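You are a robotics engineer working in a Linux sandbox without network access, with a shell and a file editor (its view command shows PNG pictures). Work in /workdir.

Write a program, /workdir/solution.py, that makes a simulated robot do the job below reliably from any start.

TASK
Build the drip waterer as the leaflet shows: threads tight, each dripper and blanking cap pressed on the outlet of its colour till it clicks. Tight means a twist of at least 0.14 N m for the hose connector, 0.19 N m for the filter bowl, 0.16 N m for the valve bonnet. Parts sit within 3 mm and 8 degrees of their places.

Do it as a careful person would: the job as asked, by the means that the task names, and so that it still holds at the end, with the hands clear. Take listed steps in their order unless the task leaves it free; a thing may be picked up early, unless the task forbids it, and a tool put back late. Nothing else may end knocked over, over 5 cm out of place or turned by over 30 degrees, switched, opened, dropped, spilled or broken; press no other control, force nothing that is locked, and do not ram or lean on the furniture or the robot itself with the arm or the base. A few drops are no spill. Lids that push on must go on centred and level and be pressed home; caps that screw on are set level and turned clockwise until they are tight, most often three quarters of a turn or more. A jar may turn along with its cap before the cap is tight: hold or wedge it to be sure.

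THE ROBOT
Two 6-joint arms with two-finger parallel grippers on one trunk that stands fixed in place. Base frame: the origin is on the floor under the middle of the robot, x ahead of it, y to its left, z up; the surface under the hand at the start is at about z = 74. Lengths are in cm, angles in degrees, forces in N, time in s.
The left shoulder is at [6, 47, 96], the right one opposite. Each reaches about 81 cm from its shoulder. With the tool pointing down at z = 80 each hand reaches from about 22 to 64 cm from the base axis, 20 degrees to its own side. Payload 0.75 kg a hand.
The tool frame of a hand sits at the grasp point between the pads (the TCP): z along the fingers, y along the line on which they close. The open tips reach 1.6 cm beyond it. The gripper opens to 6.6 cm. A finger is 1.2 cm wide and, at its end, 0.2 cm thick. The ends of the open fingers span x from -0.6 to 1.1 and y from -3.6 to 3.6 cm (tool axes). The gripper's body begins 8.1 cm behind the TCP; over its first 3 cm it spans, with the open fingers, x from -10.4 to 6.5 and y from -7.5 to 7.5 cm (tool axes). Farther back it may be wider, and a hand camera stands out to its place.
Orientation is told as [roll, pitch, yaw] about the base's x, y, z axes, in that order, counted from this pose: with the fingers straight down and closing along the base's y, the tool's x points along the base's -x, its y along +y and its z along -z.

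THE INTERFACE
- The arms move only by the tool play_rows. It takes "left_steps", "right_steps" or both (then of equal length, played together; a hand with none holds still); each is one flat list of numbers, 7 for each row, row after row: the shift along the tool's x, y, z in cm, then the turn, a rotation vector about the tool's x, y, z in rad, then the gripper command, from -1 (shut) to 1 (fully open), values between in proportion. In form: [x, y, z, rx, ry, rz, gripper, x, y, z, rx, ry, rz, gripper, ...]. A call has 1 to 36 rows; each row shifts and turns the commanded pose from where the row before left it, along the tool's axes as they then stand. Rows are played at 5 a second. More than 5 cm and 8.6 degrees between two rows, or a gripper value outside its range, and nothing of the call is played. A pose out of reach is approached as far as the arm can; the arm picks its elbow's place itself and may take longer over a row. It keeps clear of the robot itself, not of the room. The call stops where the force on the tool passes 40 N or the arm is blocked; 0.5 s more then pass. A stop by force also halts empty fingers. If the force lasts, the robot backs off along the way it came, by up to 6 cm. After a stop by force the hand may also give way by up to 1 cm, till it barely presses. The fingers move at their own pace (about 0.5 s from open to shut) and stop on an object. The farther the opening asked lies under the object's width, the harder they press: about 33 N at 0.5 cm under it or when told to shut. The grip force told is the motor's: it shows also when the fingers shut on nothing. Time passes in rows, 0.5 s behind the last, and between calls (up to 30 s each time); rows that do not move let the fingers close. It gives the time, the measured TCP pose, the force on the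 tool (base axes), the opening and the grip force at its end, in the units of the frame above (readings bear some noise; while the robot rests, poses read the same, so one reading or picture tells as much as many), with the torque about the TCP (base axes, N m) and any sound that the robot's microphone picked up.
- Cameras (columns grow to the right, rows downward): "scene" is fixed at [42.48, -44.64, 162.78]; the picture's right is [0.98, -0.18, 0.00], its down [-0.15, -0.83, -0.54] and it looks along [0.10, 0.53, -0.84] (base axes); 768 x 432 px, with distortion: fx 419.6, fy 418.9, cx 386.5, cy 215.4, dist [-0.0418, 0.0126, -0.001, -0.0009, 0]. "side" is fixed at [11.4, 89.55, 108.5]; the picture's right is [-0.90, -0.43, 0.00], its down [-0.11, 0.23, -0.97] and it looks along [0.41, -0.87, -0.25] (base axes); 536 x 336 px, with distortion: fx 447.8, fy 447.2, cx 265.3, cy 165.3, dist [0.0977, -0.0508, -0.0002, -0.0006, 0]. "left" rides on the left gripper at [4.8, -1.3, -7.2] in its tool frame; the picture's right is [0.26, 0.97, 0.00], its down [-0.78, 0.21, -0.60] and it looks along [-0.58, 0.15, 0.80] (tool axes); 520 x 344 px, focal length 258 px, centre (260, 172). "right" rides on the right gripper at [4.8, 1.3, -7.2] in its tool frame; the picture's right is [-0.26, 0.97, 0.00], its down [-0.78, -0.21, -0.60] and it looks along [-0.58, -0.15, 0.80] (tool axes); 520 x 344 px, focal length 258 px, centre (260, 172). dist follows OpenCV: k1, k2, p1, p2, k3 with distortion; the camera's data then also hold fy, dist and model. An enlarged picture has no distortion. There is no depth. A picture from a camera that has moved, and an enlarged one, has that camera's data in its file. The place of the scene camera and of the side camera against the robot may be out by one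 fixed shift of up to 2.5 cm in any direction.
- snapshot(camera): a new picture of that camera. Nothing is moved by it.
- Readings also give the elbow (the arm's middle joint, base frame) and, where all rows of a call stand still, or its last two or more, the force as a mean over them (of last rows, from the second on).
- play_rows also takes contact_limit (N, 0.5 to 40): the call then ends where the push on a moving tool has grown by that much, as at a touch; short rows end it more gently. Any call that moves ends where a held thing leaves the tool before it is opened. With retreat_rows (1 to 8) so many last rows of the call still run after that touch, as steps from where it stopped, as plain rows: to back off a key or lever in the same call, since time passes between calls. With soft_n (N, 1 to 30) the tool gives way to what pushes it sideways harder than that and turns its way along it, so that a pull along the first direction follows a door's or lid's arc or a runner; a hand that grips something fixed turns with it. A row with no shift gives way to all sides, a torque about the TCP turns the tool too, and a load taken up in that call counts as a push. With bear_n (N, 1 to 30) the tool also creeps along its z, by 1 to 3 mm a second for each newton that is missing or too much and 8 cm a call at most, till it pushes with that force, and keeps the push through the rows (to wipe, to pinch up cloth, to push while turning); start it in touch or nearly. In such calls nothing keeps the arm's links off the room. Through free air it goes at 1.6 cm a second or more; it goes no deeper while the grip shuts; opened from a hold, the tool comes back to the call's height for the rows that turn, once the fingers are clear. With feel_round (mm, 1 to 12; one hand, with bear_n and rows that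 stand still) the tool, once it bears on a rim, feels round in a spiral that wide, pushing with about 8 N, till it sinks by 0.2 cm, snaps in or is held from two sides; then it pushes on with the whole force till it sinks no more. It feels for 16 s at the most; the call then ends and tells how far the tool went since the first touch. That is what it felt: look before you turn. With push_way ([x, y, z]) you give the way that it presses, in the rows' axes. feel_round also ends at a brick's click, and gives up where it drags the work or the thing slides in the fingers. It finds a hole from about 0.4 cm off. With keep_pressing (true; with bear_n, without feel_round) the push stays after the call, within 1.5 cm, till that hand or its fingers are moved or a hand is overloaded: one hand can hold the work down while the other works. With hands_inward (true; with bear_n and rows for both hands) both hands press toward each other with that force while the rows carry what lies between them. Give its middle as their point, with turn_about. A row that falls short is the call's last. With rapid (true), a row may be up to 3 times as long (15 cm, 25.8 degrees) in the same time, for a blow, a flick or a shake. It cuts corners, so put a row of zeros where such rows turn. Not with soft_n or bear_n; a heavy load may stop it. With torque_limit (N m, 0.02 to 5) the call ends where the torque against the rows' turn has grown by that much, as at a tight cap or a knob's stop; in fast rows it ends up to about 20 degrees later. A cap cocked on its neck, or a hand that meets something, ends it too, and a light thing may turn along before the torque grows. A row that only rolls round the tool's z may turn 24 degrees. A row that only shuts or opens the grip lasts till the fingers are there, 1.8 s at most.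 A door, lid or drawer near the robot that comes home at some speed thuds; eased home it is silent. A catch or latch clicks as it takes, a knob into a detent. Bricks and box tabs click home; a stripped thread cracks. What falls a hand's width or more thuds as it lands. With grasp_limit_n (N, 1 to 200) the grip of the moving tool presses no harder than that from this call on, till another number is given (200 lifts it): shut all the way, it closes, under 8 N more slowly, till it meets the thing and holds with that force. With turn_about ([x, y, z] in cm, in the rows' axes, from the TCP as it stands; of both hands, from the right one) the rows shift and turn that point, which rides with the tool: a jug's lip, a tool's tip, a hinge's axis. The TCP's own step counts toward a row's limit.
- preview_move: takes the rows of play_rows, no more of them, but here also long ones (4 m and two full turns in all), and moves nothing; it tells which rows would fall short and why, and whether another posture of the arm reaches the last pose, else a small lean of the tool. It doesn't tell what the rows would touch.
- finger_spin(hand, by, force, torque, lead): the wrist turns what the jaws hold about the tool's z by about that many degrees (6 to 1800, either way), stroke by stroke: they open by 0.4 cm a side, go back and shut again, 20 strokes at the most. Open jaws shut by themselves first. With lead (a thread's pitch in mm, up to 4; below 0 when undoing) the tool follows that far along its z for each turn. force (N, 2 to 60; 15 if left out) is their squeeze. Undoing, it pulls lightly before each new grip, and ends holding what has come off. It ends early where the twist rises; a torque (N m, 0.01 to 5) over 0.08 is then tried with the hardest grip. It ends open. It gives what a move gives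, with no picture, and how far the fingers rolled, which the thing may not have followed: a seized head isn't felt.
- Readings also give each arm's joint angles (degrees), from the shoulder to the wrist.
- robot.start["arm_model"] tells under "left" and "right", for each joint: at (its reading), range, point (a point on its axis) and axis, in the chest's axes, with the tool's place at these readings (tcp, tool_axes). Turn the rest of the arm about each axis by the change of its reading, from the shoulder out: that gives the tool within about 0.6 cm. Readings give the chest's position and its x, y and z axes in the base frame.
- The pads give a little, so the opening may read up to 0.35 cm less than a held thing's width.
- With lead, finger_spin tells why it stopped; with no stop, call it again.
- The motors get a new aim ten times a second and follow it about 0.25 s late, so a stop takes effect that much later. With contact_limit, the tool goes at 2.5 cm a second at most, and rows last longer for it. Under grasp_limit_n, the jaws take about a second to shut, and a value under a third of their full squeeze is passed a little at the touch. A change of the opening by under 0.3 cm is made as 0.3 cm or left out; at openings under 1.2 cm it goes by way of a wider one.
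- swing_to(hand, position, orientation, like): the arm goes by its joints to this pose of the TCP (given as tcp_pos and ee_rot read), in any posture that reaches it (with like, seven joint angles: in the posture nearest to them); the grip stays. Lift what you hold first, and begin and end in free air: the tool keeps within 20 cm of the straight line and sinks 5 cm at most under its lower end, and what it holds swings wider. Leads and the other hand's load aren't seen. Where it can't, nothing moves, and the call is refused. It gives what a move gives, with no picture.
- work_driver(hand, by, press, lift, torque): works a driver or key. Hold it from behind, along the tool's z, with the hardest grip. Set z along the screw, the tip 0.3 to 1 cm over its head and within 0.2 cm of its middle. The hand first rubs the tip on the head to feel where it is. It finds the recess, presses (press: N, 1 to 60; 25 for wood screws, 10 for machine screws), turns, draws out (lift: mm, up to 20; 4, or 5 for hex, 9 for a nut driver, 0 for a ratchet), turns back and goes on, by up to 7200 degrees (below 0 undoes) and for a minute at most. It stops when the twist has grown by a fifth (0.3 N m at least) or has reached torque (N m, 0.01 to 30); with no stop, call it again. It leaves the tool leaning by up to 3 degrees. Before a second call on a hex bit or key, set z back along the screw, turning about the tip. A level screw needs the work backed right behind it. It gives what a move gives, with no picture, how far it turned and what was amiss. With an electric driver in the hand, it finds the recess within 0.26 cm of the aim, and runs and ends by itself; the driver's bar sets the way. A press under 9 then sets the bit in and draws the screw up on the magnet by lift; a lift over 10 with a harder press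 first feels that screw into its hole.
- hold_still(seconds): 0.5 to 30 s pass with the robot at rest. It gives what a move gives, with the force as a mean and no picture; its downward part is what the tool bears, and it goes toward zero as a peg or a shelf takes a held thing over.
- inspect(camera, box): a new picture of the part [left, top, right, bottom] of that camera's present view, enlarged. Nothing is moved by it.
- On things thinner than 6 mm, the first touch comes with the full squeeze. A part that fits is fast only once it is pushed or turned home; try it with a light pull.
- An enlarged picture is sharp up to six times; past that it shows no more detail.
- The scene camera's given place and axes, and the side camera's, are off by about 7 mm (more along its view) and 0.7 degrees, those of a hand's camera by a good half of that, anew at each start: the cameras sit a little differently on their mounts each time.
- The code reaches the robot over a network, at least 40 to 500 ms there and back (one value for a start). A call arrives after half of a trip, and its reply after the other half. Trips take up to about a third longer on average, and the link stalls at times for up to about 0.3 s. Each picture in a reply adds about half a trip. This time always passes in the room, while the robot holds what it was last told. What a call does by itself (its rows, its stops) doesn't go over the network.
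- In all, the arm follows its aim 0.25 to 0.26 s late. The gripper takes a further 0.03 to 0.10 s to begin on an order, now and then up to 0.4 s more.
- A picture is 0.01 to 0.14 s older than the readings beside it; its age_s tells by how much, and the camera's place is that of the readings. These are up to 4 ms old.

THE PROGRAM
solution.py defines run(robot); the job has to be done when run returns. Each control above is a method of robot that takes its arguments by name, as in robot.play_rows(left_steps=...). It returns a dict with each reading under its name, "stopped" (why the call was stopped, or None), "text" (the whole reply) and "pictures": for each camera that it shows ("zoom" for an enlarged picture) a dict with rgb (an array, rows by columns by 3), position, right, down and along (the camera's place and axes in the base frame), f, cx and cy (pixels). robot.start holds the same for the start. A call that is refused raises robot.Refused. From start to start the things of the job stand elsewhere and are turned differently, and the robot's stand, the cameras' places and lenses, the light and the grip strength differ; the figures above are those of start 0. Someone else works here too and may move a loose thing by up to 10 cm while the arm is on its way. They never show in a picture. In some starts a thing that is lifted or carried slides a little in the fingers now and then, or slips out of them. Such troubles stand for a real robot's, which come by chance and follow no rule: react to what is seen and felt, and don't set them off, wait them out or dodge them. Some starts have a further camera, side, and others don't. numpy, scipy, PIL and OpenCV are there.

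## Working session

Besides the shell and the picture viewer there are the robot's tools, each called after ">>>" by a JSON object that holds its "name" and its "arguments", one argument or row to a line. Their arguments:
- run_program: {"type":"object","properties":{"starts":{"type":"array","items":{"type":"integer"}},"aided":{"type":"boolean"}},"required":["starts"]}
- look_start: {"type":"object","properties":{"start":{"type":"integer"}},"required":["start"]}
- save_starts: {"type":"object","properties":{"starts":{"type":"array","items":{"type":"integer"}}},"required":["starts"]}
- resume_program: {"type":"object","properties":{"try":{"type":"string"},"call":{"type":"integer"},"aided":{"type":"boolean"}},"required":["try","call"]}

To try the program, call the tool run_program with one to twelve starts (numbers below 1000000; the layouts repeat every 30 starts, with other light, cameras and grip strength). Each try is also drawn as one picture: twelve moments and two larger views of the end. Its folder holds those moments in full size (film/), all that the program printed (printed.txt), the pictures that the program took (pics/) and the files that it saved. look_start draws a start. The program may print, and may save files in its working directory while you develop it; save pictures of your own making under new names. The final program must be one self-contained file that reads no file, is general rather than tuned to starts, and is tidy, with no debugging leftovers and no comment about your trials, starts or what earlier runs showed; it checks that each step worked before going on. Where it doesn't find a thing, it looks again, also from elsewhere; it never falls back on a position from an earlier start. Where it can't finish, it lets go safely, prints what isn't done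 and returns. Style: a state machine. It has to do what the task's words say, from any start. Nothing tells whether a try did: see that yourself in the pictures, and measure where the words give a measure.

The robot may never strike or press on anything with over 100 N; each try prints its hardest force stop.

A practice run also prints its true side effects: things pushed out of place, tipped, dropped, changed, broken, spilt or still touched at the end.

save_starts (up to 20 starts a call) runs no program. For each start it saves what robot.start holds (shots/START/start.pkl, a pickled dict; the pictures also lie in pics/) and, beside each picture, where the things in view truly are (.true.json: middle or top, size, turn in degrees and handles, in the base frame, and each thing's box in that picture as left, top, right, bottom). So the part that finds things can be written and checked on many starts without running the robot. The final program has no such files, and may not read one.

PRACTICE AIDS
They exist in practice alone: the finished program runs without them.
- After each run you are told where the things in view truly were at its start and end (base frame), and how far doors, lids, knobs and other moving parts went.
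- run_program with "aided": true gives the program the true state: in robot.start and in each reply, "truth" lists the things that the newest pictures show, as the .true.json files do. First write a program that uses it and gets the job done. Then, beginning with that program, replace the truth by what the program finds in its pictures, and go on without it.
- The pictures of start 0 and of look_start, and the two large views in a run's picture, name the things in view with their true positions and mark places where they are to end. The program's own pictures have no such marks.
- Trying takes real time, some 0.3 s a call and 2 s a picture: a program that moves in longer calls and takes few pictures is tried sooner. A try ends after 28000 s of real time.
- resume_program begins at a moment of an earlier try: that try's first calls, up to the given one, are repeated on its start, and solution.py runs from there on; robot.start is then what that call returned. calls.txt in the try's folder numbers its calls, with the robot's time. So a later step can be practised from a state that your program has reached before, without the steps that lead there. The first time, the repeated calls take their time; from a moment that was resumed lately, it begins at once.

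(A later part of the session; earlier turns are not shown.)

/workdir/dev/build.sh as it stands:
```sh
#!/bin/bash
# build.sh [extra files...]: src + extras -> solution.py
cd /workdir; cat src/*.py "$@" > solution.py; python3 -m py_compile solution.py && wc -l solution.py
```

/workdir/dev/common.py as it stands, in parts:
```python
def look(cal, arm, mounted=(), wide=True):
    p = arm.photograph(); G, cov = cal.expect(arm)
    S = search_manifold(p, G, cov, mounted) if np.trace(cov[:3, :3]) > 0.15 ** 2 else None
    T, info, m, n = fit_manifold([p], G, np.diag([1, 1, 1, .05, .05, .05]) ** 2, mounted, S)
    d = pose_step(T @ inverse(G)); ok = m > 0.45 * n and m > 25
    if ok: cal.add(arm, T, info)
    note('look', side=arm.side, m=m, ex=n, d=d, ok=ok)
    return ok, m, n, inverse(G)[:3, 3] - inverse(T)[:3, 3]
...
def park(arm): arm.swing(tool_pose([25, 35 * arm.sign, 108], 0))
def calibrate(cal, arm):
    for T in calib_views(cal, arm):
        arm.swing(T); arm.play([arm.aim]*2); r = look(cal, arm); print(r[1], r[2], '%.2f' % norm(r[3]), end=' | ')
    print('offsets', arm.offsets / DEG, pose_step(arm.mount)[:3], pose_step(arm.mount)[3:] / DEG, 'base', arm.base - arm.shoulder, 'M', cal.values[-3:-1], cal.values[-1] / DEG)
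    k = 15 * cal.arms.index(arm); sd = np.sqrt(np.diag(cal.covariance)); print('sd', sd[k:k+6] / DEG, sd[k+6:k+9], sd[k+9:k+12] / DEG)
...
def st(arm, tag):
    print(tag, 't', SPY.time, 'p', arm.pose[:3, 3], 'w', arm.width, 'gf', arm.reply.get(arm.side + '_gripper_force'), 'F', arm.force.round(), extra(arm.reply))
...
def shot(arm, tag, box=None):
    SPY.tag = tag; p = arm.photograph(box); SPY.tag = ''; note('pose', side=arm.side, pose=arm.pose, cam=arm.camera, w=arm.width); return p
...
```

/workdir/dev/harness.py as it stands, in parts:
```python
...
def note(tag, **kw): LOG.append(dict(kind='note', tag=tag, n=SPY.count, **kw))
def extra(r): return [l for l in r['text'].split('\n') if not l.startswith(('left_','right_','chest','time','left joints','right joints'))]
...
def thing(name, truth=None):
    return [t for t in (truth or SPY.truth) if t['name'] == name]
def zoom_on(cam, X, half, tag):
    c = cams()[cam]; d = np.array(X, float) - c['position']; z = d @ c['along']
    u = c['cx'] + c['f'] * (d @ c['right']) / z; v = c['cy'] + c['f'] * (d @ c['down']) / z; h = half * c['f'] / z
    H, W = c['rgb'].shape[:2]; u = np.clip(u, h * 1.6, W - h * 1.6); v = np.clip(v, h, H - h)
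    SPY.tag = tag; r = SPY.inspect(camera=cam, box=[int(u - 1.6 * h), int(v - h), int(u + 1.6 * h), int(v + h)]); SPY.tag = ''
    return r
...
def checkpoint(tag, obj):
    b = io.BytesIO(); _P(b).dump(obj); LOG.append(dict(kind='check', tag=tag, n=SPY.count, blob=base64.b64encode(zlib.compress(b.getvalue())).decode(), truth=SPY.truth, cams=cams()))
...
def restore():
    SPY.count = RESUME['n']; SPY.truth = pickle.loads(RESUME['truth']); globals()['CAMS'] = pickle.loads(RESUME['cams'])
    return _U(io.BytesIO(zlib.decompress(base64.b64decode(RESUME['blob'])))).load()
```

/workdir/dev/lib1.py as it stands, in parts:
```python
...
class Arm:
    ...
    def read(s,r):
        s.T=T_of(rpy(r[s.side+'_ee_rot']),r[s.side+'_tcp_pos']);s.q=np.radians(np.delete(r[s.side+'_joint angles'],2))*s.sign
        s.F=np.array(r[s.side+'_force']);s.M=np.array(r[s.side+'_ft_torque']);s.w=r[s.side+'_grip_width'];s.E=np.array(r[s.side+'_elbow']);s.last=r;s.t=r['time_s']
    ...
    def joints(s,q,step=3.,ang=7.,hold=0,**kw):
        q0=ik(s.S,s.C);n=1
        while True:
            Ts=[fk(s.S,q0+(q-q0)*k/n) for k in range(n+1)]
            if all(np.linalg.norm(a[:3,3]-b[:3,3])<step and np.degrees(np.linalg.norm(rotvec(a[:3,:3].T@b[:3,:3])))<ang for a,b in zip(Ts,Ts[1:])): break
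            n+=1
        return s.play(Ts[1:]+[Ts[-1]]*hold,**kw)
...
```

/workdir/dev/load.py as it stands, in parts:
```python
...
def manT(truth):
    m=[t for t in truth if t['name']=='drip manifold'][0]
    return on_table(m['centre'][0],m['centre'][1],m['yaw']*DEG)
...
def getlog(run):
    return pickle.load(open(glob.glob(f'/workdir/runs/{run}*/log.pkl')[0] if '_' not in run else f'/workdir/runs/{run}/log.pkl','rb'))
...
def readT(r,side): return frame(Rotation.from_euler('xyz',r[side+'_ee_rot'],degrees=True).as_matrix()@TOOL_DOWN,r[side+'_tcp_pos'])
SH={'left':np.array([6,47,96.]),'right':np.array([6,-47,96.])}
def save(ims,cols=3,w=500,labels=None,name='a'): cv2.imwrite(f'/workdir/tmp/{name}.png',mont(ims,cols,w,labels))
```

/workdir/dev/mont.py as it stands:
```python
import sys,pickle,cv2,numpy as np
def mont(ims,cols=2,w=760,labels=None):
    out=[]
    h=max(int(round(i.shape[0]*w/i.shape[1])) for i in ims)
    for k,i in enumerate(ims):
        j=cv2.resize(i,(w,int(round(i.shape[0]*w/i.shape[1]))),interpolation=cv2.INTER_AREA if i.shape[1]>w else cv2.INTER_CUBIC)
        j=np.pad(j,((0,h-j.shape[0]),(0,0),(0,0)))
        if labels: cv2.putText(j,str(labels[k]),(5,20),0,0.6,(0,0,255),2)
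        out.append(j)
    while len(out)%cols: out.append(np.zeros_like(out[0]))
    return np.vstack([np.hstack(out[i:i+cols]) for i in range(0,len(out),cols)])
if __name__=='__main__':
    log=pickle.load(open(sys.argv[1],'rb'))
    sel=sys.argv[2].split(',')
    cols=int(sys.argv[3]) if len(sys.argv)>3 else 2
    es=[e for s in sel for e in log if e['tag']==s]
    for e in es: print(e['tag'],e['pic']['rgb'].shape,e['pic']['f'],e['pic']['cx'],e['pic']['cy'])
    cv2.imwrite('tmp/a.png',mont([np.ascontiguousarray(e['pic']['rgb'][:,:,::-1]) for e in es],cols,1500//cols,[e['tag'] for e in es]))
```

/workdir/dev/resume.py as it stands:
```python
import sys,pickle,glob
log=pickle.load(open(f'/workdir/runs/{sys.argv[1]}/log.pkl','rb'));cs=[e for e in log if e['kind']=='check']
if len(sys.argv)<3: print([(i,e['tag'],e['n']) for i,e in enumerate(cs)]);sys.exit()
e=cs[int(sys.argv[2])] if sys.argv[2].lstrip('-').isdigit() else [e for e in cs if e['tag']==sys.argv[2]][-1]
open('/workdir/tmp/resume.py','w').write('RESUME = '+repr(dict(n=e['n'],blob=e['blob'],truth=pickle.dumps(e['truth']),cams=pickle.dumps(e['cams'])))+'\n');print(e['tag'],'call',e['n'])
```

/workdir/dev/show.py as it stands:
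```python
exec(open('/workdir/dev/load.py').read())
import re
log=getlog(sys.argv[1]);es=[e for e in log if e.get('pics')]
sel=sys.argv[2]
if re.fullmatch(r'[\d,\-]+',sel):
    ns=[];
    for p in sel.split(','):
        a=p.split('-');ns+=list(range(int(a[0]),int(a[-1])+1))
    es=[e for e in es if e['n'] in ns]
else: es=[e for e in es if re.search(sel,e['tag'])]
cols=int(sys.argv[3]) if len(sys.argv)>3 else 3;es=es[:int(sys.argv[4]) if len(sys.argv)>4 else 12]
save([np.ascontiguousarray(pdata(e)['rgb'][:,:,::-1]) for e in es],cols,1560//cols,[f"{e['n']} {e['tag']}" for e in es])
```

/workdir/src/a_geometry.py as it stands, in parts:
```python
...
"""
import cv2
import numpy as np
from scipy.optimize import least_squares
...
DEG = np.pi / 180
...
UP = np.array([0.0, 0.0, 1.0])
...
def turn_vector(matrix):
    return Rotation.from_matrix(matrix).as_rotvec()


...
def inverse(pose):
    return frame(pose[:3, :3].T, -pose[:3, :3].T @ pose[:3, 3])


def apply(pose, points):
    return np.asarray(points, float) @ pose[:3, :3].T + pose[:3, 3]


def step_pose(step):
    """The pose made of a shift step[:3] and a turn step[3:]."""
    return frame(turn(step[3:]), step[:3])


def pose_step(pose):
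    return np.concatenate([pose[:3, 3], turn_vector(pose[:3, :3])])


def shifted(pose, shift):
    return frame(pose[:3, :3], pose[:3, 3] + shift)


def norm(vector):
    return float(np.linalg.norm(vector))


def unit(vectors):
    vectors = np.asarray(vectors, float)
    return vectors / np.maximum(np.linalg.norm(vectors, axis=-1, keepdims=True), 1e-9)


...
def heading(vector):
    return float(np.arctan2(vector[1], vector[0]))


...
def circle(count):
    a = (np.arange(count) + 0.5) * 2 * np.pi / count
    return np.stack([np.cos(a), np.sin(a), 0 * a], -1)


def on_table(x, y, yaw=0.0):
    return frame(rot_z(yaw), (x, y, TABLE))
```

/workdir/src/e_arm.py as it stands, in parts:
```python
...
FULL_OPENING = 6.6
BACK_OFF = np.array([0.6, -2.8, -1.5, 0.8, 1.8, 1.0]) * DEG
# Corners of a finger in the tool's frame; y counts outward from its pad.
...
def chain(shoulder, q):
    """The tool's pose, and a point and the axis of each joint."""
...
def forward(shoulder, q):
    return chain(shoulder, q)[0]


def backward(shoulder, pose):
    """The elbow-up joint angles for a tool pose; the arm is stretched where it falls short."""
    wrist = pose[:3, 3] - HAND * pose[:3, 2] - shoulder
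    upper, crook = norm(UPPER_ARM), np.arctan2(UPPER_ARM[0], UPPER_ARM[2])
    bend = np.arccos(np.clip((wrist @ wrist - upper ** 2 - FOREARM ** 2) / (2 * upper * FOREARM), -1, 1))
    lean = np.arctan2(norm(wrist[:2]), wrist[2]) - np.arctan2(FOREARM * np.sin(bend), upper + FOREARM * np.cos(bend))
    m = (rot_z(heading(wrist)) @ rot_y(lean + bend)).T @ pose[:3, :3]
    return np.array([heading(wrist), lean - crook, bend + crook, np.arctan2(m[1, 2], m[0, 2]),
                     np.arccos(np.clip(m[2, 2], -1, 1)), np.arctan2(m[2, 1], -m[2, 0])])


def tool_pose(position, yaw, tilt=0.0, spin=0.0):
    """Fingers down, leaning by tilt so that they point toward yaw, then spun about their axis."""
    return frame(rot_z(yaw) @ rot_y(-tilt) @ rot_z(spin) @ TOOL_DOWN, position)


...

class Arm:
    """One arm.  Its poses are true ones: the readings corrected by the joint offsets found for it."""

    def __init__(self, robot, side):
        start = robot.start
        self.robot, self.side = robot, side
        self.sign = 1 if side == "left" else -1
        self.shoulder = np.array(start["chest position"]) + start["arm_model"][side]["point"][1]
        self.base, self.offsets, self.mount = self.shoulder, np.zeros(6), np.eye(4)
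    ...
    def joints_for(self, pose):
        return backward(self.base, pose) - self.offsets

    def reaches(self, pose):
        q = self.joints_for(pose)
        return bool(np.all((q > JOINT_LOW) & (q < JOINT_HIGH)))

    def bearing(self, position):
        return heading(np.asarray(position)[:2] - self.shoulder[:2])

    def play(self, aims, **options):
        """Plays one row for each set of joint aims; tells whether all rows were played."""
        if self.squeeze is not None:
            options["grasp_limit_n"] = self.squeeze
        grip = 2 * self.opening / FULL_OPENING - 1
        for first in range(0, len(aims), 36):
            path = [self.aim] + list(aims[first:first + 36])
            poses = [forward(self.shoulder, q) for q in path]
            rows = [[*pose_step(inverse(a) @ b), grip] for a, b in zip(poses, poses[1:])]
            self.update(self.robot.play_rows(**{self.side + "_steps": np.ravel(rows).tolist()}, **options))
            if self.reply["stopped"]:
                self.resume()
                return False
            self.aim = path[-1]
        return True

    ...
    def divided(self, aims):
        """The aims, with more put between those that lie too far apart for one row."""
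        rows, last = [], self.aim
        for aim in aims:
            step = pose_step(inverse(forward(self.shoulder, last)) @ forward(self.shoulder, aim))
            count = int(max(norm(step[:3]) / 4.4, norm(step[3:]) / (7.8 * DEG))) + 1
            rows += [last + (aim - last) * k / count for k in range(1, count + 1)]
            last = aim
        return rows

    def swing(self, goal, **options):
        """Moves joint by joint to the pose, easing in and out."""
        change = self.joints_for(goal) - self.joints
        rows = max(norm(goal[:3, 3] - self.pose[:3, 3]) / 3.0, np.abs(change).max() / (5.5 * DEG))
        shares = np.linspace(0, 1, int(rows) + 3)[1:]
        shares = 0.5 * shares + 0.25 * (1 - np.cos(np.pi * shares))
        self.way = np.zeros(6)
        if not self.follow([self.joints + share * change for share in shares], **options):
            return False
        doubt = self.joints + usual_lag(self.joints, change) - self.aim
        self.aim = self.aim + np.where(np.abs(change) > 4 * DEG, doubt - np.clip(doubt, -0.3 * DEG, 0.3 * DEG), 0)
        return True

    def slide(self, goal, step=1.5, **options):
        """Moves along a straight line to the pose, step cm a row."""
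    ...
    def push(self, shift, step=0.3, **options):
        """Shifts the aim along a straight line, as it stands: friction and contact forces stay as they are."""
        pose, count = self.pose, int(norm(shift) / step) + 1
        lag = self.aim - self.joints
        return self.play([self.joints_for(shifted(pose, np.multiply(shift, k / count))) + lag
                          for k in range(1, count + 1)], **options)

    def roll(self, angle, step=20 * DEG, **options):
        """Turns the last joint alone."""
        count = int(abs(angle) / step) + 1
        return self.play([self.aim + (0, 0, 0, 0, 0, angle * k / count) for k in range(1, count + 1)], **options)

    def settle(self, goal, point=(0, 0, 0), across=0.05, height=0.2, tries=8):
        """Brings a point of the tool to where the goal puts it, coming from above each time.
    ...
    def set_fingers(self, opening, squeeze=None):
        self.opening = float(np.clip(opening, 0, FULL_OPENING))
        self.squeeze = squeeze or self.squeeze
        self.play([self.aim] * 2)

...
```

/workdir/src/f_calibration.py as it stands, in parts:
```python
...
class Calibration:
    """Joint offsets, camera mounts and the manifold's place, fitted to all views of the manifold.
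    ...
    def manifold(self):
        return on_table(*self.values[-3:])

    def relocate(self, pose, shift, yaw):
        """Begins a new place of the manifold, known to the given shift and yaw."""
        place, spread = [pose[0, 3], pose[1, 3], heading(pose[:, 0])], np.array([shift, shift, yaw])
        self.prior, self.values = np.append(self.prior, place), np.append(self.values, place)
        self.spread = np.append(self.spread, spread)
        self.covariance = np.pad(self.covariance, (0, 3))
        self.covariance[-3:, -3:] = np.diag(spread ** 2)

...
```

View /workdir/tmp/a.png

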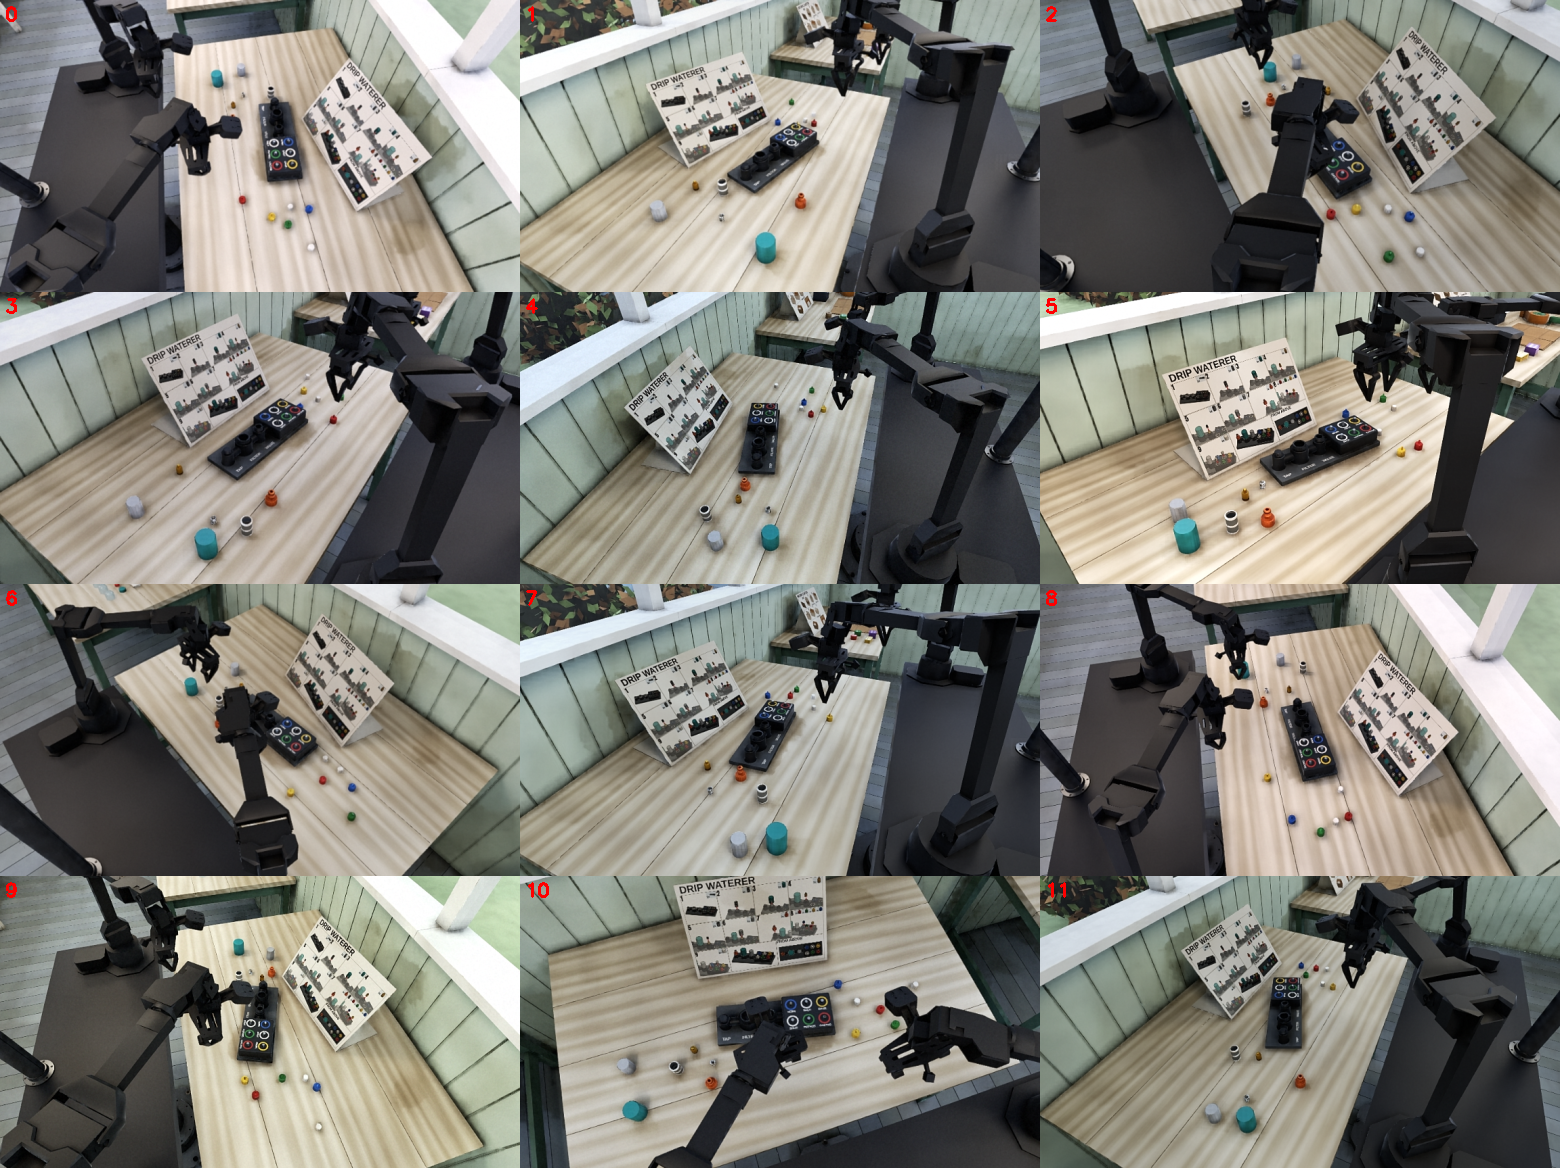

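```bash
cd /workdir; cat >> dev/load.py <<'E'
import base64,zlib,io
class _U(pickle.Unpickler):
    def persistent_load(s,i): return None if i=='spy' else globals()[i]
def unblob(e): return _U(io.BytesIO(zlib.decompress(base64.b64decode(e['blob'])))).load()
E
cat > tmp/v.py <<'E'
exec(open('/workdir/dev/load.py').read())
log=getlog('016_start26');on=False
for e in log:
    if e['kind']=='check' and e['tag']=='red dripper hover':
        L,R,cal,held=unblob(e);T=forward(R.shoulder,R.aim);on=True;print(cal.values[-3:])
    if e['kind']=='check' and e['tag']=='red dripper done': break
    if on and e['kind']=='play_rows':
        for r in np.reshape(e['kw']['right_steps'],(-1,7)): T=T@step_pose(r[:6])
        qa=backward(R.shoulder,T);q=backward(R.shoulder,readT(e['r'],'right'));P,pts,ax=chain(R.shoulder,q)
        F=np.array(e['r']['right_force']);M=np.array(e['r']['right_ft_torque'])
        tau=np.cross(ax,(P[:3,3]-pts)/100)@F+ax@M
        print(e['n'],(qa-q)/DEG,tau,F,M,e['r']['stopped'])
print(q/DEG)
import json
for n in range(30):
    T={}
    for f in glob.glob(f'/workdir/shots/{n}/pics/*.true.json'):
        d=json.load(open(f))
        for t in (d if isinstance(d,list) else d.get('things',d.get('truth'))): T[(t['name'],round(t['centre'][0]),round(t['centre'][1]))]=t
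    m=[t for t in T.values() if t['name']=='drip manifold'][0];l=[t for t in T.values() if 'leaflet' in t['name']][0]
    if n==0: print(l,m)
    print(n,len(T),m['centre'][:2],m['yaw'],l['centre'],l['yaw'],end=' | ')
E
python3 tmp/v.py
```

```text
[49.4 15.  -1.5]
82 [-0.09 -0.26  0.48 -0.06 -0.1  -0.28] [-0.14 -1.82 -0.67  0.    0.24  0.03] [-0.8 -1.2  3.5] [-0.13  0.16 -0.02] None
83 [-0.08 -0.12  0.49 -0.06 -0.16 -0.28] [ 0.27 -2.01 -1.37  0.11 -0.31  0.03] [0.8 1.6 3.2] [-0.15  0.19 -0.02] None
84 [-0.08 -0.11  0.37 -0.05  0.05 -0.29] [-0.05 -2.5  -2.16  0.   -0.82  0.01] [3.  3.3 3.4] [-0.17  0.19  0.  ] None
85 [-0.07 -0.02  0.38 -0.09 -0.04 -0.17] [ 0.66 -1.48  1.07  0.12  1.54 -0.02] [-7.3 -6.8  4.5] [-0.02 -0.04  0.01] None
86 [-0.08  0.23  0.57 -0.09 -0.48 -0.18] [ 0.82 -2.32  1.67  0.16  2.48 -0.05] [-10.9 -10.6   7.2] [-0.12  0.06  0.04] None
87 [-0.07  0.44  0.84 -0.13 -0.95 -0.06] [ 0.66 -6.99 -3.19  0.15  0.14 -0.01] [-2.7 -1.5 12.4] [-0.34  0.29  0.  ] None
88 [-0.07  0.74  0.88 -0.13 -1.21 -0.06] [ 1.5  -8.43 -3.23  0.35  0.69 -0.01] [-6.3 -3.6 15.6] [-0.37  0.31  0.  ] None
89 [-0.05  0.92  1.14 -0.13 -1.54 -0.04] [ 0.51 -9.14 -2.6   0.07  1.55 -0.01] [-8.6 -8.6 17.9] [-0.41  0.3  -0.01] None
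90 [-0.07  1.24  1.04 -0.11 -1.46 -0.07] [  0.03 -12.39  -5.57   0.01   0.14   0.02] [-4.2 -4.7 21.7] [-0.34  0.34 -0.01] None
91 [-0.06  1.47  1.26 -0.11 -1.91 -0.07] [ -0.01 -11.55  -3.09   0.02   2.04   0.01] [-11.  -12.6  22.7] [-0.34  0.36  0.  ] None
92 [-0.07  1.74  1.33 -0.11 -2.16 -0.08] [  0.44 -11.59  -2.63   0.12   2.49   0.01] [-13.  -13.8  23.4] [-0.43  0.41 -0.01] None
93 [-0.07  1.67  1.47 -0.1  -1.81  0.18] [  0.58 -10.44  -1.44   0.09   3.03  -0.05] [-15.1 -16.   22.2] [-0.4   0.33  0.04] None
94 [-0.04  1.94  1.57 -0.24 -2.08  0.3 ] [  0.37 -11.5   -0.77   0.06   4.04  -0.05] [-19.1 -21.1  25.4] [-0.42  0.38  0.05] None
95 [-0.12  2.27  1.67  0.05 -2.63  0.04] [-0.09  0.22  1.87  0.09  1.38  0.03] [-6.4 -7.6  1.3] [ 0.37 -0.16  0.02] stopped in row 3 (right hand): the force on the tool passed its limit at 40 N (the readings are from after the stop); the commanded pose is now the measured one
98 [-0.18  2.29  1.67  0.07 -2.84  0.26] [-0.08  2.51  3.91  0.05  2.36  0.01] [ -8.8 -10.3  -1.3] [ 0.23 -0.13  0.01] None
99 [-0.21 -0.17  2.04 -0.02 -2.28 -0.06] [0.07 3.4  2.22 0.06 0.51 0.02] [-1.3 -1.3 -5.5] [ 0.2  -0.14 -0.01] None
[49.15 48.81 49.7  -0.78 59.7   1.09]Traceback (most recent call last):
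  File "/workdir/tmp/v.py", line 20, in <module>
    m=[t for t in T.values() if t['name']=='drip manifold'][0];l=[t for t in T.values() if 'leaflet' in t['name']][0]
                                                                 ~~~~~~~~~~~~~~~~~~~~~~~~~~~~~~~~~~~~~~~~~~~~~~~~~^^^
IndexError: list index out of range
```

```bash
cd /workdir; cat >> dev/load.py <<'E'
import json
def layout(n):
    T={}
    for f in glob.glob(f'/workdir/shots/{n%30}/pics/*.true.json'):
        d=json.load(open(f))
        for t in (d if isinstance(d,list) else d.get('things',d.get('truth'))): T[(t['name'],round(t['centre'][0]),round(t['centre'][1]))]=t
    return list(T.values())
E
cat > tmp/v.py <<'E'
exec(open('/workdir/dev/load.py').read())
ims=[]
col={'filter screen':(80,80,80),'valve piston':(0,120,160),'valve spring':(150,150,150),'filter bowl':(160,160,0),'valve bonnet':(200,170,170),'hose connector':(0,120,255),'red dripper':(0,0,255),'green dripper':(0,150,0),'yellow dripper':(0,220,220),'blue dripper':(255,0,0),'blanking cap':(255,200,255)}
for n in range(30):
    T=layout(n);im=np.full((200,260,3),255,np.uint8);k=2.2
    P=lambda p:np.int32(np.c_[(72-np.atleast_2d(p)[:,1])*k,(100-np.atleast_2d(p)[:,0])*k])
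    for t in T:
        if t['name']=='drip manifold':
            M=manT(T);cv2.polylines(im,[P(apply(M,[[a*17.5,b*6.25,0] for a,b in((1,1),(1,-1),(-1,-1),(-1,1))]))],True,(0,0,0))
        elif 'leaflet' in t['name']:
            if n==0:print(t)
            M=on_table(*t['centre'][:2],t['yaw']*DEG);s=t['size'];cv2.polylines(im,[P(apply(M,[[a*s[0]/2,b*s[1]/2,0] for a,b in((1,1),(1,-1),(-1,-1),(-1,1))]))],True,(200,0,0))
        elif t['name'] in col: cv2.circle(im,tuple(P(t['centre'])[0]),int(t['size'][0]*k/2+.5),col[t['name']],-1)
    cv2.circle(im,tuple(P(SH['left'])[0]),int(57*k),(0,200,0));cv2.circle(im,tuple(P(SH['right'])[0]),int(66*k),(0,200,0));cv2.rectangle(im,(0,0),(259,199),(0,0,0))
    ims.append(im)
save(ims,6,260,list(range(30)))
E
rm -f tmp/a.png; python3 tmp/v.py
```

```text
(no output)
```

View /workdir/tmp/a.png

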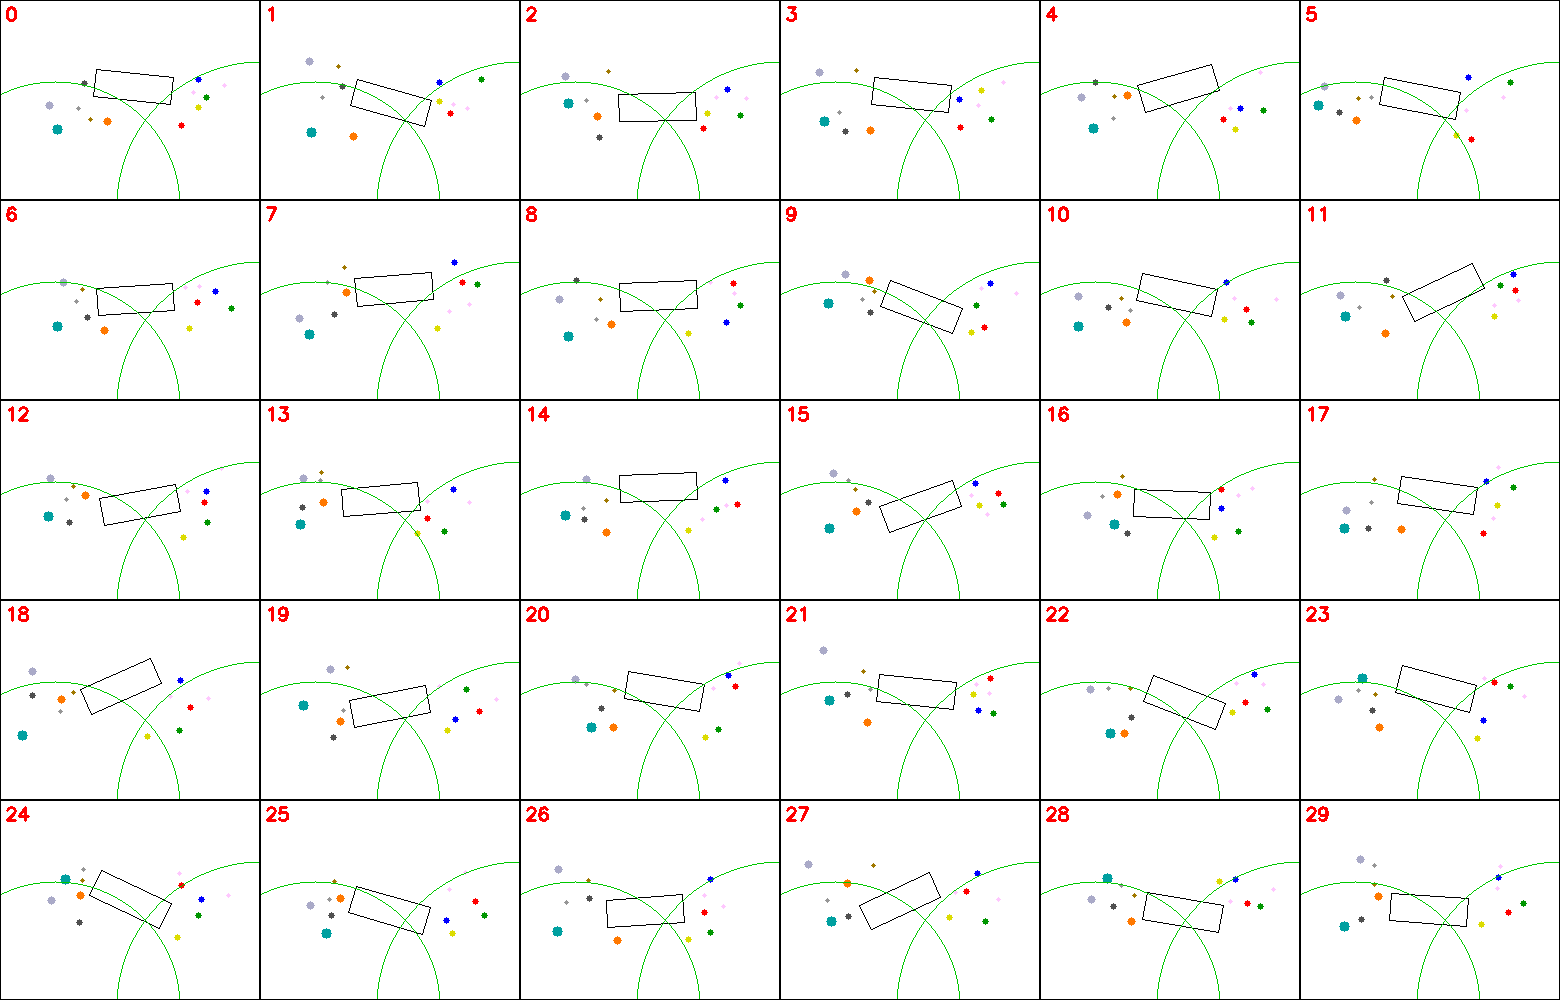

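```bash
cd /workdir; python3 - <<'E'
import re
s=open('src/e_arm.py').read()
s=s.replace('''BACK_OFF =''','''STIFFNESS = np.array([500, 500, 320, 90, 90, 60]) / DEG
BACK_OFF =''',1)
s=s.replace('''class Arm:''','''def deflection(shoulder, q, force):
    """How far the joints' aims have to lead for the tool to exert the force."""
    pose, points, axes = chain(shoulder, q)
    return np.cross(axes, pose[:3, 3] - points) @ force / STIFFNESS


class Arm:''',1)
s=s.replace('''            if self.reply["stopped"]:
''','''            if self.reply["stopped"] or "out of reach" in self.reply["text"]:
''',1)
old=s[s.index('        rows, last = [], self.aim\n'):s.index('    def swing')]
s=s.replace(old,'''        rows, last = [], self.aim
        for aim in aims:
            for count in itertools.count(1):
                between = [last + (aim - last) * k / count for k in range(count + 1)]
                steps = rows_between(self.shoulder, between)
                if np.all(np.linalg.norm(steps.reshape(-1, 2, 3), axis=2) < (4.6, 8.2 * DEG)):
                    break
            rows += between[1:]
            last = aim
        return rows

''')
s=s.replace('''            poses = [forward(self.shoulder, q) for q in path]
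            rows = [[*pose_step(inverse(a) @ b), grip] for a, b in zip(poses, poses[1:])]
''','''            rows = [[*step, grip] for step in rows_between(self.shoulder, path)]
''')
s=s.replace('''def backward(''','''def rows_between(shoulder, path):
    """The tool's shift and turn from each set of joint angles to the next."""
    poses = [forward(shoulder, q) for q in path]
    return np.array([pose_step(inverse(a) @ b) for a, b in zip(poses, poses[1:])])


def backward(''',1)
s=s.replace('''    def roll(self''','''    def bear(self, force, rows=3, **options):
        """Adds to the force that the tool exerts on what it touches."""
        lead = deflection(self.shoulder, self.joints, np.asarray(force, float))
        return self.play(self.divided([self.aim + lead * k / rows for k in range(1, rows + 1)]), **options)

    def roll(self''',1)
open('src/e_arm.py','w').write(s)
s=open('src/a_geometry.py').read()
s=s.replace('import cv2\n','import itertools\n\nimport cv2\n');open('src/a_geometry.py','w').write(s)
E
cat > tmp/e1.py <<'E'
def main(robot):
    L, R = Arm(robot, 'left'), Arm(robot, 'right'); cal = Calibration([L, R]); M = manT(robot.start['truth'])
    cal.relocate(shifted(M, [.3, -.3, 0]), 1.5, 3 * DEG); park(R); calibrate(cal, L); checkpoint('calL', (L, R, cal))
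    drag(L, R, cal)
def drag(L, R, cal):
    p = apply(cal.manifold, [-1.2, 0, 7.3]); tilt = [t for t in range(0, 50, 3) if L.reaches(tool_pose(p + [0, 0, 5], L.bearing(p), t * DEG)) and L.reaches(tool_pose(p + [1, -1, 0], L.bearing(p), t * DEG))][0]
    T = tool_pose(p, L.bearing(p), tilt * DEG); T = shifted(T, [0,0,0]); T[:3,3] -= T[:3,2] * [1,1,0] * 0.9; L.opening = 4.5
    L.swing(shifted(T, [0, 0, 4]- 5*T[:3,2])); L.slide(shifted(T, [0,0,3])); print(look(cal, L)); print(tilt, L.settle(shifted(T, [0, 0, 2.5]), across=.1)); L.push(T[:3, 3] - L.pose[:3, 3], .5); shot(L, 'around')
    L.set_fingers(0, 200); st(L, 'grip'); zoom_on('scene', p, 12, 'grip'); checkpoint('grip', (L, R, cal))
    move = np.array([46., 8.5, 0]) - p * [1, 1, 0]; way = unit(move); q0 = L.joints.copy(); lag = L.aim - L.joints; T0 = L.pose
    for k in range(1, 7):
        f = min(k, 2) / 2 * 14 * way; path = []
        for s in np.linspace(k - 1, k, 5)[1:]:
            q = L.joints_for(shifted(T0, move * max(0, s - 2) / 4)); path.append(q + lag + deflection(L.shoulder, q, min(s, 2) / 2 * 14 * way))
        L.play(path); r = zoom_on('scene', p + move / 2, 18, 'drag'); m = thing('drip manifold')[0]
        print(k, L.pose[:3, 3] - T0[:3, 3], turn_vector(L.pose[:3, :3] @ T0[:3, :3].T) / DEG, L.force.round(), L.width, m['centre'], m['yaw'], m['tilt'], *extra(L.reply)); note('lag', aim=L.aim, q=L.joints, F=L.force)
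    L.play([L.aim + (L.joints + lag - L.aim) * k / 3 for k in (1, 2, 3)]); st(L, 'relaxed'); L.set_fingers(4.5); st(L, 'open'); L.slide(shifted(L.pose, [0, 0, 8])); shot(L, 'after'); park(L)
    zoom_on('scene', p + move, 18, 'end'); checkpoint('dragged', (L, R, cal))
E
dev/build.sh dev/harness.py dev/common.py tmp/e1.py
```

```text
830 solution.py
```

>>> {"name": "run_program", "arguments": {
  "starts": [14,7],
  "aided": true
}}

```text
start 14: the program ran to its end; ended at 73 s after 54 calls; force stops 0; side effects: none; picture: runs/017_start14/film.png
truly, at the start (base frame, cm): drip manifold middle [60.2, 9.1, 77.5], turned -88.0 degrees; filter screen middle [45.5, 42.8, 76.6], turned -117.0 degrees; valve piston middle [54.5, 32.9, 75.7], turned -56.0 degrees; valve spring middle [50.9, 43.1, 75.0], turned -72.0 degrees; filter bowl middle [47.5, 51.5, 77.1], turned -76.0 degrees; valve bonnet middle [63.8, 41.8, 76.5], turned -69.0 degrees; hose connector middle [39.8, 32.7, 76.1], turned -129.0 degrees; blue dripper middle [63.4, -21.4, 75.5], turned -118.0 degrees; yellow dripper middle [40.5, -4.6, 75.5], turned -72.0 degrees; green dripper middle [50.2, -17.5, 75.5], turned -88.0 degrees; red dripper middle [52.3, -26.7, 75.5], turned -63.0 degrees; blanking cap middle [45.8, -10.8, 74.9], turned -66.0 degrees; blanking cap middle [52.1, -21.9, 74.9], turned -111.0 degrees
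truly, at the end (base frame, cm): drip manifold middle [58.8, 9.3, 77.5], turned -86.0 degrees; filter screen middle [45.5, 42.8, 76.6], turned -117.0 degrees; valve piston middle [54.5, 32.9, 75.7], turned -56.0 degrees; valve spring middle [50.9, 43.1, 75.0], turned -72.0 degrees; filter bowl middle [47.5, 51.5, 77.1], turned -76.0 degrees; valve bonnet middle [63.8, 41.8, 76.5], turned -69.0 degrees; hose connector middle [39.8, 32.7, 76.1], turned -129.0 degrees; blue dripper middle [63.4, -21.4, 75.5], turned -118.0 degrees; yellow dripper middle [40.5, -4.6, 75.5], turned -72.0 degrees; green dripper middle [50.2, -17.5, 75.5], turned -88.0 degrees; red dripper middle [52.3, -26.7, 75.5], turned -63.0 degrees; blanking cap middle [45.8, -10.8, 74.9], turned -66.0 degrees; blanking cap middle [52.1, -21.9, 74.9], turned -111.0 degrees
160 226 0.35 | 132 192 0.26 | 144 195 0.62 | 143 215 0.06 | 161 207 0.10 | 94 119 0.12 | 177 202 0.09 | 183 227 0.11 | 145 172 0.03 | offsets [ 0.25 -0.32  0.31 -1.93  0.56  2.79] [-0.48  0.03 -0.63] [0.03 0.02 0.16] base [ 0.08  0.01 -0.32] M [59.77  8.68] -87.86919902815214
sd [0.78 0.12 0.13 0.04 0.11 0.38] [0.04 0.05 0.08] [0.05 0.21 0.28]
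(True, 72, 81, array([ 0.02, -0.02, -0.01]))
21 True
grip t 54.5 p [59.38 10.01 81.4 ] w 2.67 gf 32.9 F [ 2. -2. 13.] []
1 [-0.01 -0.    0.01] [ 0.05  0.08 -0.01] [13. -4. 12.] 2.67 [60.2, 9.0, 77.5] -88.0 0
2 [-0.18  0.05  0.07] [ 0.11  0.52 -0.09] [6. 4. 5.] 2.67 [60.1, 9.1, 77.5] -87.0 0
3 [-3.28  0.87 -0.28] [0.64 1.93 1.56] [-6.  4. -1.] 0.0 [58.8, 9.3, 77.5] -86.0 0 stopped in row 4 (left hand): the held thing left the tool; the commanded pose is now the measured one
4 [-8.77 -0.94 -2.47] [ 1.62  4.24 -0.37] [11. -8. -5.] 0.0 [58.8, 9.3, 77.5] -86.0 0
5 [-12.22  -0.93  -2.04] [ 1.8   3.97 -0.06] [ 9. -8. -3.] 0.0 [58.8, 9.3, 77.5] -86.0 0
6 [-15.48  -1.46  -2.11] [ 1.76  3.12 -0.22] [ 8. -8. -4.] 0.0 [58.8, 9.3, 77.5] -86.0 0
relaxed t 66.5 p [43.92  8.54 79.27] w 0.0 gf 25.4 F [ 0. -2.  1.] []
open t 67.7 p [43.99  8.58 79.31] w 4.53 gf 0.0 F [-3.  5. -1.] []

start 7: the program ran to its end; ended at 75 s after 54 calls; force stops 0; side effects: none; picture: runs/017_start7/film.png
truly, at the start (base frame, cm): drip manifold middle [59.4, 11.0, 77.5], turned -85.0 degrees; filter screen middle [47.9, 38.2, 76.6], turned -81.0 degrees; valve piston middle [69.2, 33.4, 75.7], turned -81.0 degrees; valve spring middle [62.6, 41.4, 75.0], turned -111.0 degrees; filter bowl middle [38.8, 49.5, 77.1], turned -53.0 degrees; valve bonnet middle [46.2, 53.9, 76.5], turned -65.0 degrees; hose connector middle [57.8, 32.7, 76.1], turned -87.0 degrees; blue dripper middle [71.7, -16.4, 75.5], turned -59.0 degrees; yellow dripper middle [41.4, -8.7, 75.5], turned -74.0 degrees; green dripper middle [61.8, -26.9, 75.5], turned -92.0 degrees; red dripper middle [62.3, -20.0, 75.5], turned -111.0 degrees; blanking cap middle [49.5, -14.1, 74.9], turned -74.0 degrees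; blanking cap middle [52.7, -23.4, 74.9], turned -122.0 degrees
truly, at the end (base frame, cm): drip manifold middle [56.8, 11.0, 77.5], turned -82.0 degrees; filter screen middle [47.9, 38.2, 76.6], turned -81.0 degrees; valve piston middle [69.2, 33.4, 75.7], turned -81.0 degrees; valve spring middle [62.6, 41.4, 75.0], turned -111.0 degrees; filter bowl middle [38.8, 49.5, 77.1], turned -53.0 degrees; valve bonnet middle [46.2, 53.9, 76.5], turned -65.0 degrees; hose connector middle [57.8, 32.7, 76.1], turned -87.0 degrees; blue dripper middle [71.7, -16.4, 75.5], turned -59.0 degrees; yellow dripper middle [41.4, -8.7, 75.5], turned -74.0 degrees; green dripper middle [61.8, -26.9, 75.5], turned -92.0 degrees; red dripper middle [62.3, -20.0, 75.5], turned -111.0 degrees; blanking cap middle [49.5, -14.1, 74.9], turned -74.0 degrees; blanking cap middle [52.7, -23.4, 74.9], turned -122.0 degrees
173 197 1.39 | 160 190 0.28 | 185 223 0.11 | 191 235 0.04 | 173 214 0.04 | 125 147 0.09 | 194 216 0.06 | 204 233 0.09 | 178 211 0.05 | offsets [-0.6  -0.06  0.06  4.2  -1.16 -1.06] [-0.12 -0.04  0.11] [-0.37 -0.1  -0.09] base [-0.06 -0.11 -0.47] M [60.2  11.71] -84.60753138299367
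sd [0.79 0.12 0.14 0.04 0.1  0.37] [0.04 0.05 0.08] [0.05 0.21 0.28]
(True, 67, 74, array([-0.02, -0.07, -0.01]))
18 True
grip t 55.7 p [59.82 13.11 81.31] w 2.65 gf 32.7 F [ 6. -2. 12.] []
1 [-0.04  0.01  0.05] [0.11 0.17 0.03] [-4.  8.  3.] 2.65 [59.4, 11.0, 77.5] -85.0 0
2 [-0.07  0.02  0.03] [-0.09  0.2  -0.25] [15. -1.  5.] 2.65 [59.4, 11.0, 77.5] -85.0 0
3 [-2.35  0.45  0.03] [0.18 0.06 1.  ] [28. -2.  7.] 2.64 [57.5, 11.2, 77.5] -83.0 0
4 [-9.18 -2.98 -2.01] [ 0.81  4.02 -0.47] [ 0. -0. -1.] 0.0 [56.8, 11.0, 77.5] -82.0 0 stopped in row 4 (left hand): the held thing left the tool; the commanded pose is now the measured one
5 [-12.81  -3.7   -2.  ] [ 1.19  4.16 -0.59] [10. -8. -4.] 0.0 [56.8, 11.0, 77.5] -82.0 0
6 [-16.23  -4.71  -1.83] [ 1.4   3.68 -0.63] [10. -8. -3.] 0.0 [56.8, 11.0, 77.5] -82.0 0
relaxed t 67.4 p [43.53  8.4  79.35] w 0.0 gf 26.2 F [ 2. -1.  0.] []
open t 68.9 p [43.51  8.39 79.35] w 4.49 gf 0.1 F [ 1. -1. -1.] []
```

```bash
cd /workdir; cat > tmp/e1.py <<'E'
def main(robot):
    L, R, cal = restore(); drag(L, R, cal, *HANDLE)
HANDLE = (-1.2, 0, 4.3, 5.6)
def drag(L, R, cal, hx, hy, tipz, op):
    tip = apply(cal.manifold, [hx, hy, tipz]); move = np.array([-13., -2.5, 0]); way = unit(move); az = heading(cal.manifold[:, 0])
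    def grip(t):
        T = tool_pose(tip, az, t * DEG); return shifted(T, -1.6 * T[:3, 2] + [0, 0, .6 * np.sin(t * DEG)] + .5 * np.tan(t * DEG) * unit(T[:3, 2] * [1, 1, 0]))
    tilt = [t for t in range(0, 60, 3) if L.reaches(shifted(grip(t), [1, -1, 4]))][0]
    T = grip(tilt); L.opening = op; p = tip
    L.swing(shifted(T, [0, 0, 5]- 5*T[:3,2])); L.slide(shifted(T, [0,0,4.5])); print(look(cal, L)); print(tilt, L.settle(shifted(T, [0, 0, 7.6 - tipz]), across=.1)); L.push(T[:3, 3] - L.pose[:3, 3], .5); shot(L, 'around'); st(L, 'around')
    L.set_fingers(0, 200); st(L, 'grip'); zoom_on('scene', p, 12, 'grip'); checkpoint('grip', (L, R, cal))
    q0 = L.joints.copy(); lag = L.aim - L.joints; T0 = L.pose; F = 18 * way + 6 * UP
    for k in range(1, 9):
        path = []
        for s in np.linspace(k - 1, k, 5)[1:]:
            q = L.joints_for(shifted(T0, move * max(0, s - 2) / 6)); path.append(q + lag + deflection(L.shoulder, q, min(s, 2) / 2 * F))
        ok = L.play(path); r = zoom_on('scene', p + move / 2, 18, 'drag'); m = thing('drip manifold')[0]
        print(k, L.pose[:3, 3] - T0[:3, 3], turn_vector(L.pose[:3, :3] @ T0[:3, :3].T) / DEG, L.force.round(), L.width, m['centre'], m['yaw'], m['tilt'], *extra(L.reply)); note('lag', aim=L.aim, q=L.joints, F=L.force)
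        if not ok: break
    L.play([L.aim + (L.joints + lag - L.aim) * k / 3 for k in (1, 2, 3)]); st(L, 'relaxed'); L.set_fingers(op); st(L, 'open'); L.slide(shifted(L.pose, [0, 0, 8])); shot(L, 'after'); park(L)
    zoom_on('scene', p + move, 18, 'end'); checkpoint('dragged', (L, R, cal))
E
python3 dev/resume.py 017_start14 calL; dev/build.sh dev/harness.py dev/common.py tmp/resume.py tmp/e1.py
```

```text
calL call 28
834 solution.py
```

>>> {"name": "resume_program", "arguments": {
  "try": "017_start14",
  "call": 28,
  "aided": true
}}

```text
start 14: the program ran to its end; ended at 80 s after 30 calls; force stops 0; side effects: none; picture: runs/018_start14/film.png
truly, at the start (base frame, cm): drip manifold middle [60.2, 9.1, 77.5], turned -88.0 degrees; filter screen middle [45.5, 42.8, 76.6], turned -117.0 degrees; valve piston middle [54.5, 32.9, 75.7], turned -56.0 degrees; valve spring middle [50.9, 43.1, 75.0], turned -72.0 degrees; filter bowl middle [47.5, 51.5, 77.1], turned -76.0 degrees; valve bonnet middle [63.8, 41.8, 76.5], turned -69.0 degrees; hose connector middle [39.8, 32.7, 76.1], turned -129.0 degrees; blue dripper middle [63.4, -21.4, 75.5], turned -118.0 degrees; yellow dripper middle [40.5, -4.6, 75.5], turned -72.0 degrees; green dripper middle [50.2, -17.5, 75.5], turned -88.0 degrees; red dripper middle [52.3, -26.7, 75.5], turned -63.0 degrees; blanking cap middle [45.8, -10.8, 74.9], turned -66.0 degrees; blanking cap middle [52.1, -21.9, 74.9], turned -111.0 degrees
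truly, at the end (base frame, cm): drip manifold middle [47.9, 7.7, 77.5], turned -81.0 degrees; filter screen middle [45.5, 42.8, 76.6], turned -117.0 degrees; valve piston middle [54.5, 32.9, 75.7], turned -56.0 degrees; valve spring middle [50.9, 43.1, 75.0], turned -72.0 degrees; filter bowl middle [47.5, 51.5, 77.1], turned -76.0 degrees; valve bonnet middle [63.8, 41.8, 76.5], turned -69.0 degrees; hose connector middle [39.8, 32.7, 76.1], turned -129.0 degrees; blue dripper middle [63.4, -21.4, 75.5], turned -118.0 degrees; yellow dripper middle [40.5, -4.6, 75.5], turned -72.0 degrees; green dripper middle [50.2, -17.5, 75.5], turned -88.0 degrees; red dripper middle [52.3, -26.7, 75.5], turned -63.0 degrees; blanking cap middle [45.6, -11.3, 74.9], turned -62.0 degrees; blanking cap middle [52.1, -21.9, 74.9], turned -111.0 degrees
(True, 107, 127, array([ 0.1 , -0.01, -0.07]))
42 True
around t 55.0 p [59.33 10.57 79.51] w 5.61 gf 0.0 F [-6.  2.  3.] []
grip t 56.4 p [59.64 10.49 79.52] w 3.96 gf 33.8 F [-15.   7.   3.] []
1 [-0.08  0.03  0.05] [-0.27  0.49 -0.48] [-4.  5. -0.] 3.99 [60.0, 9.1, 77.5] -87.0 0
2 [-0.54  0.08  0.08] [-0.8   1.64 -0.73] [28. -3. -0.] 3.99 [59.5, 9.1, 77.5] -87.0 0
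3 [-2.13  0.26  0.06] [-1.15  2.2  -0.01] [25.  0.  0.] 3.96 [58.0, 9.1, 77.5] -86.0 0
4 [-3.99  0.26  0.04] [-0.93  2.39  0.48] [26.  2.  1.] 3.96 [56.0, 9.0, 77.5] -85.0 0
5 [-6.19  0.21  0.03] [-0.72  2.65  1.  ] [23.  4.  1.] 3.96 [53.8, 8.8, 77.5] -84.0 0
6 [-8.   -0.13 -0.01] [-0.73  2.34  1.06] [23.  7.  0.] 3.93 [52.1, 8.5, 77.5] -83.0 0
7 [-9.99 -0.34 -0.03] [-0.79  2.32  1.24] [24.  5.  0.] 3.93 [50.1, 8.2, 77.5] -82.0 0
8 [-11.99  -0.58  -0.05] [-0.85  2.39  1.75] [27.  4.  1.] 3.93 [48.2, 7.9, 77.5] -81.0 0
relaxed t 70.7 p [47.26  9.79 79.45] w 3.9 gf 32.7 F [-9.  4.  2.] []
open t 72.8 p [47.27  9.77 79.46] w 5.58 gf 0.0 F [ 0. -1.  0.] []
```

```bash
cd /workdir; rm -f tmp/a.png; python3 dev/show.py 012_start26 'far|near|held|hover' 4 12
```

```text
(no output)
```

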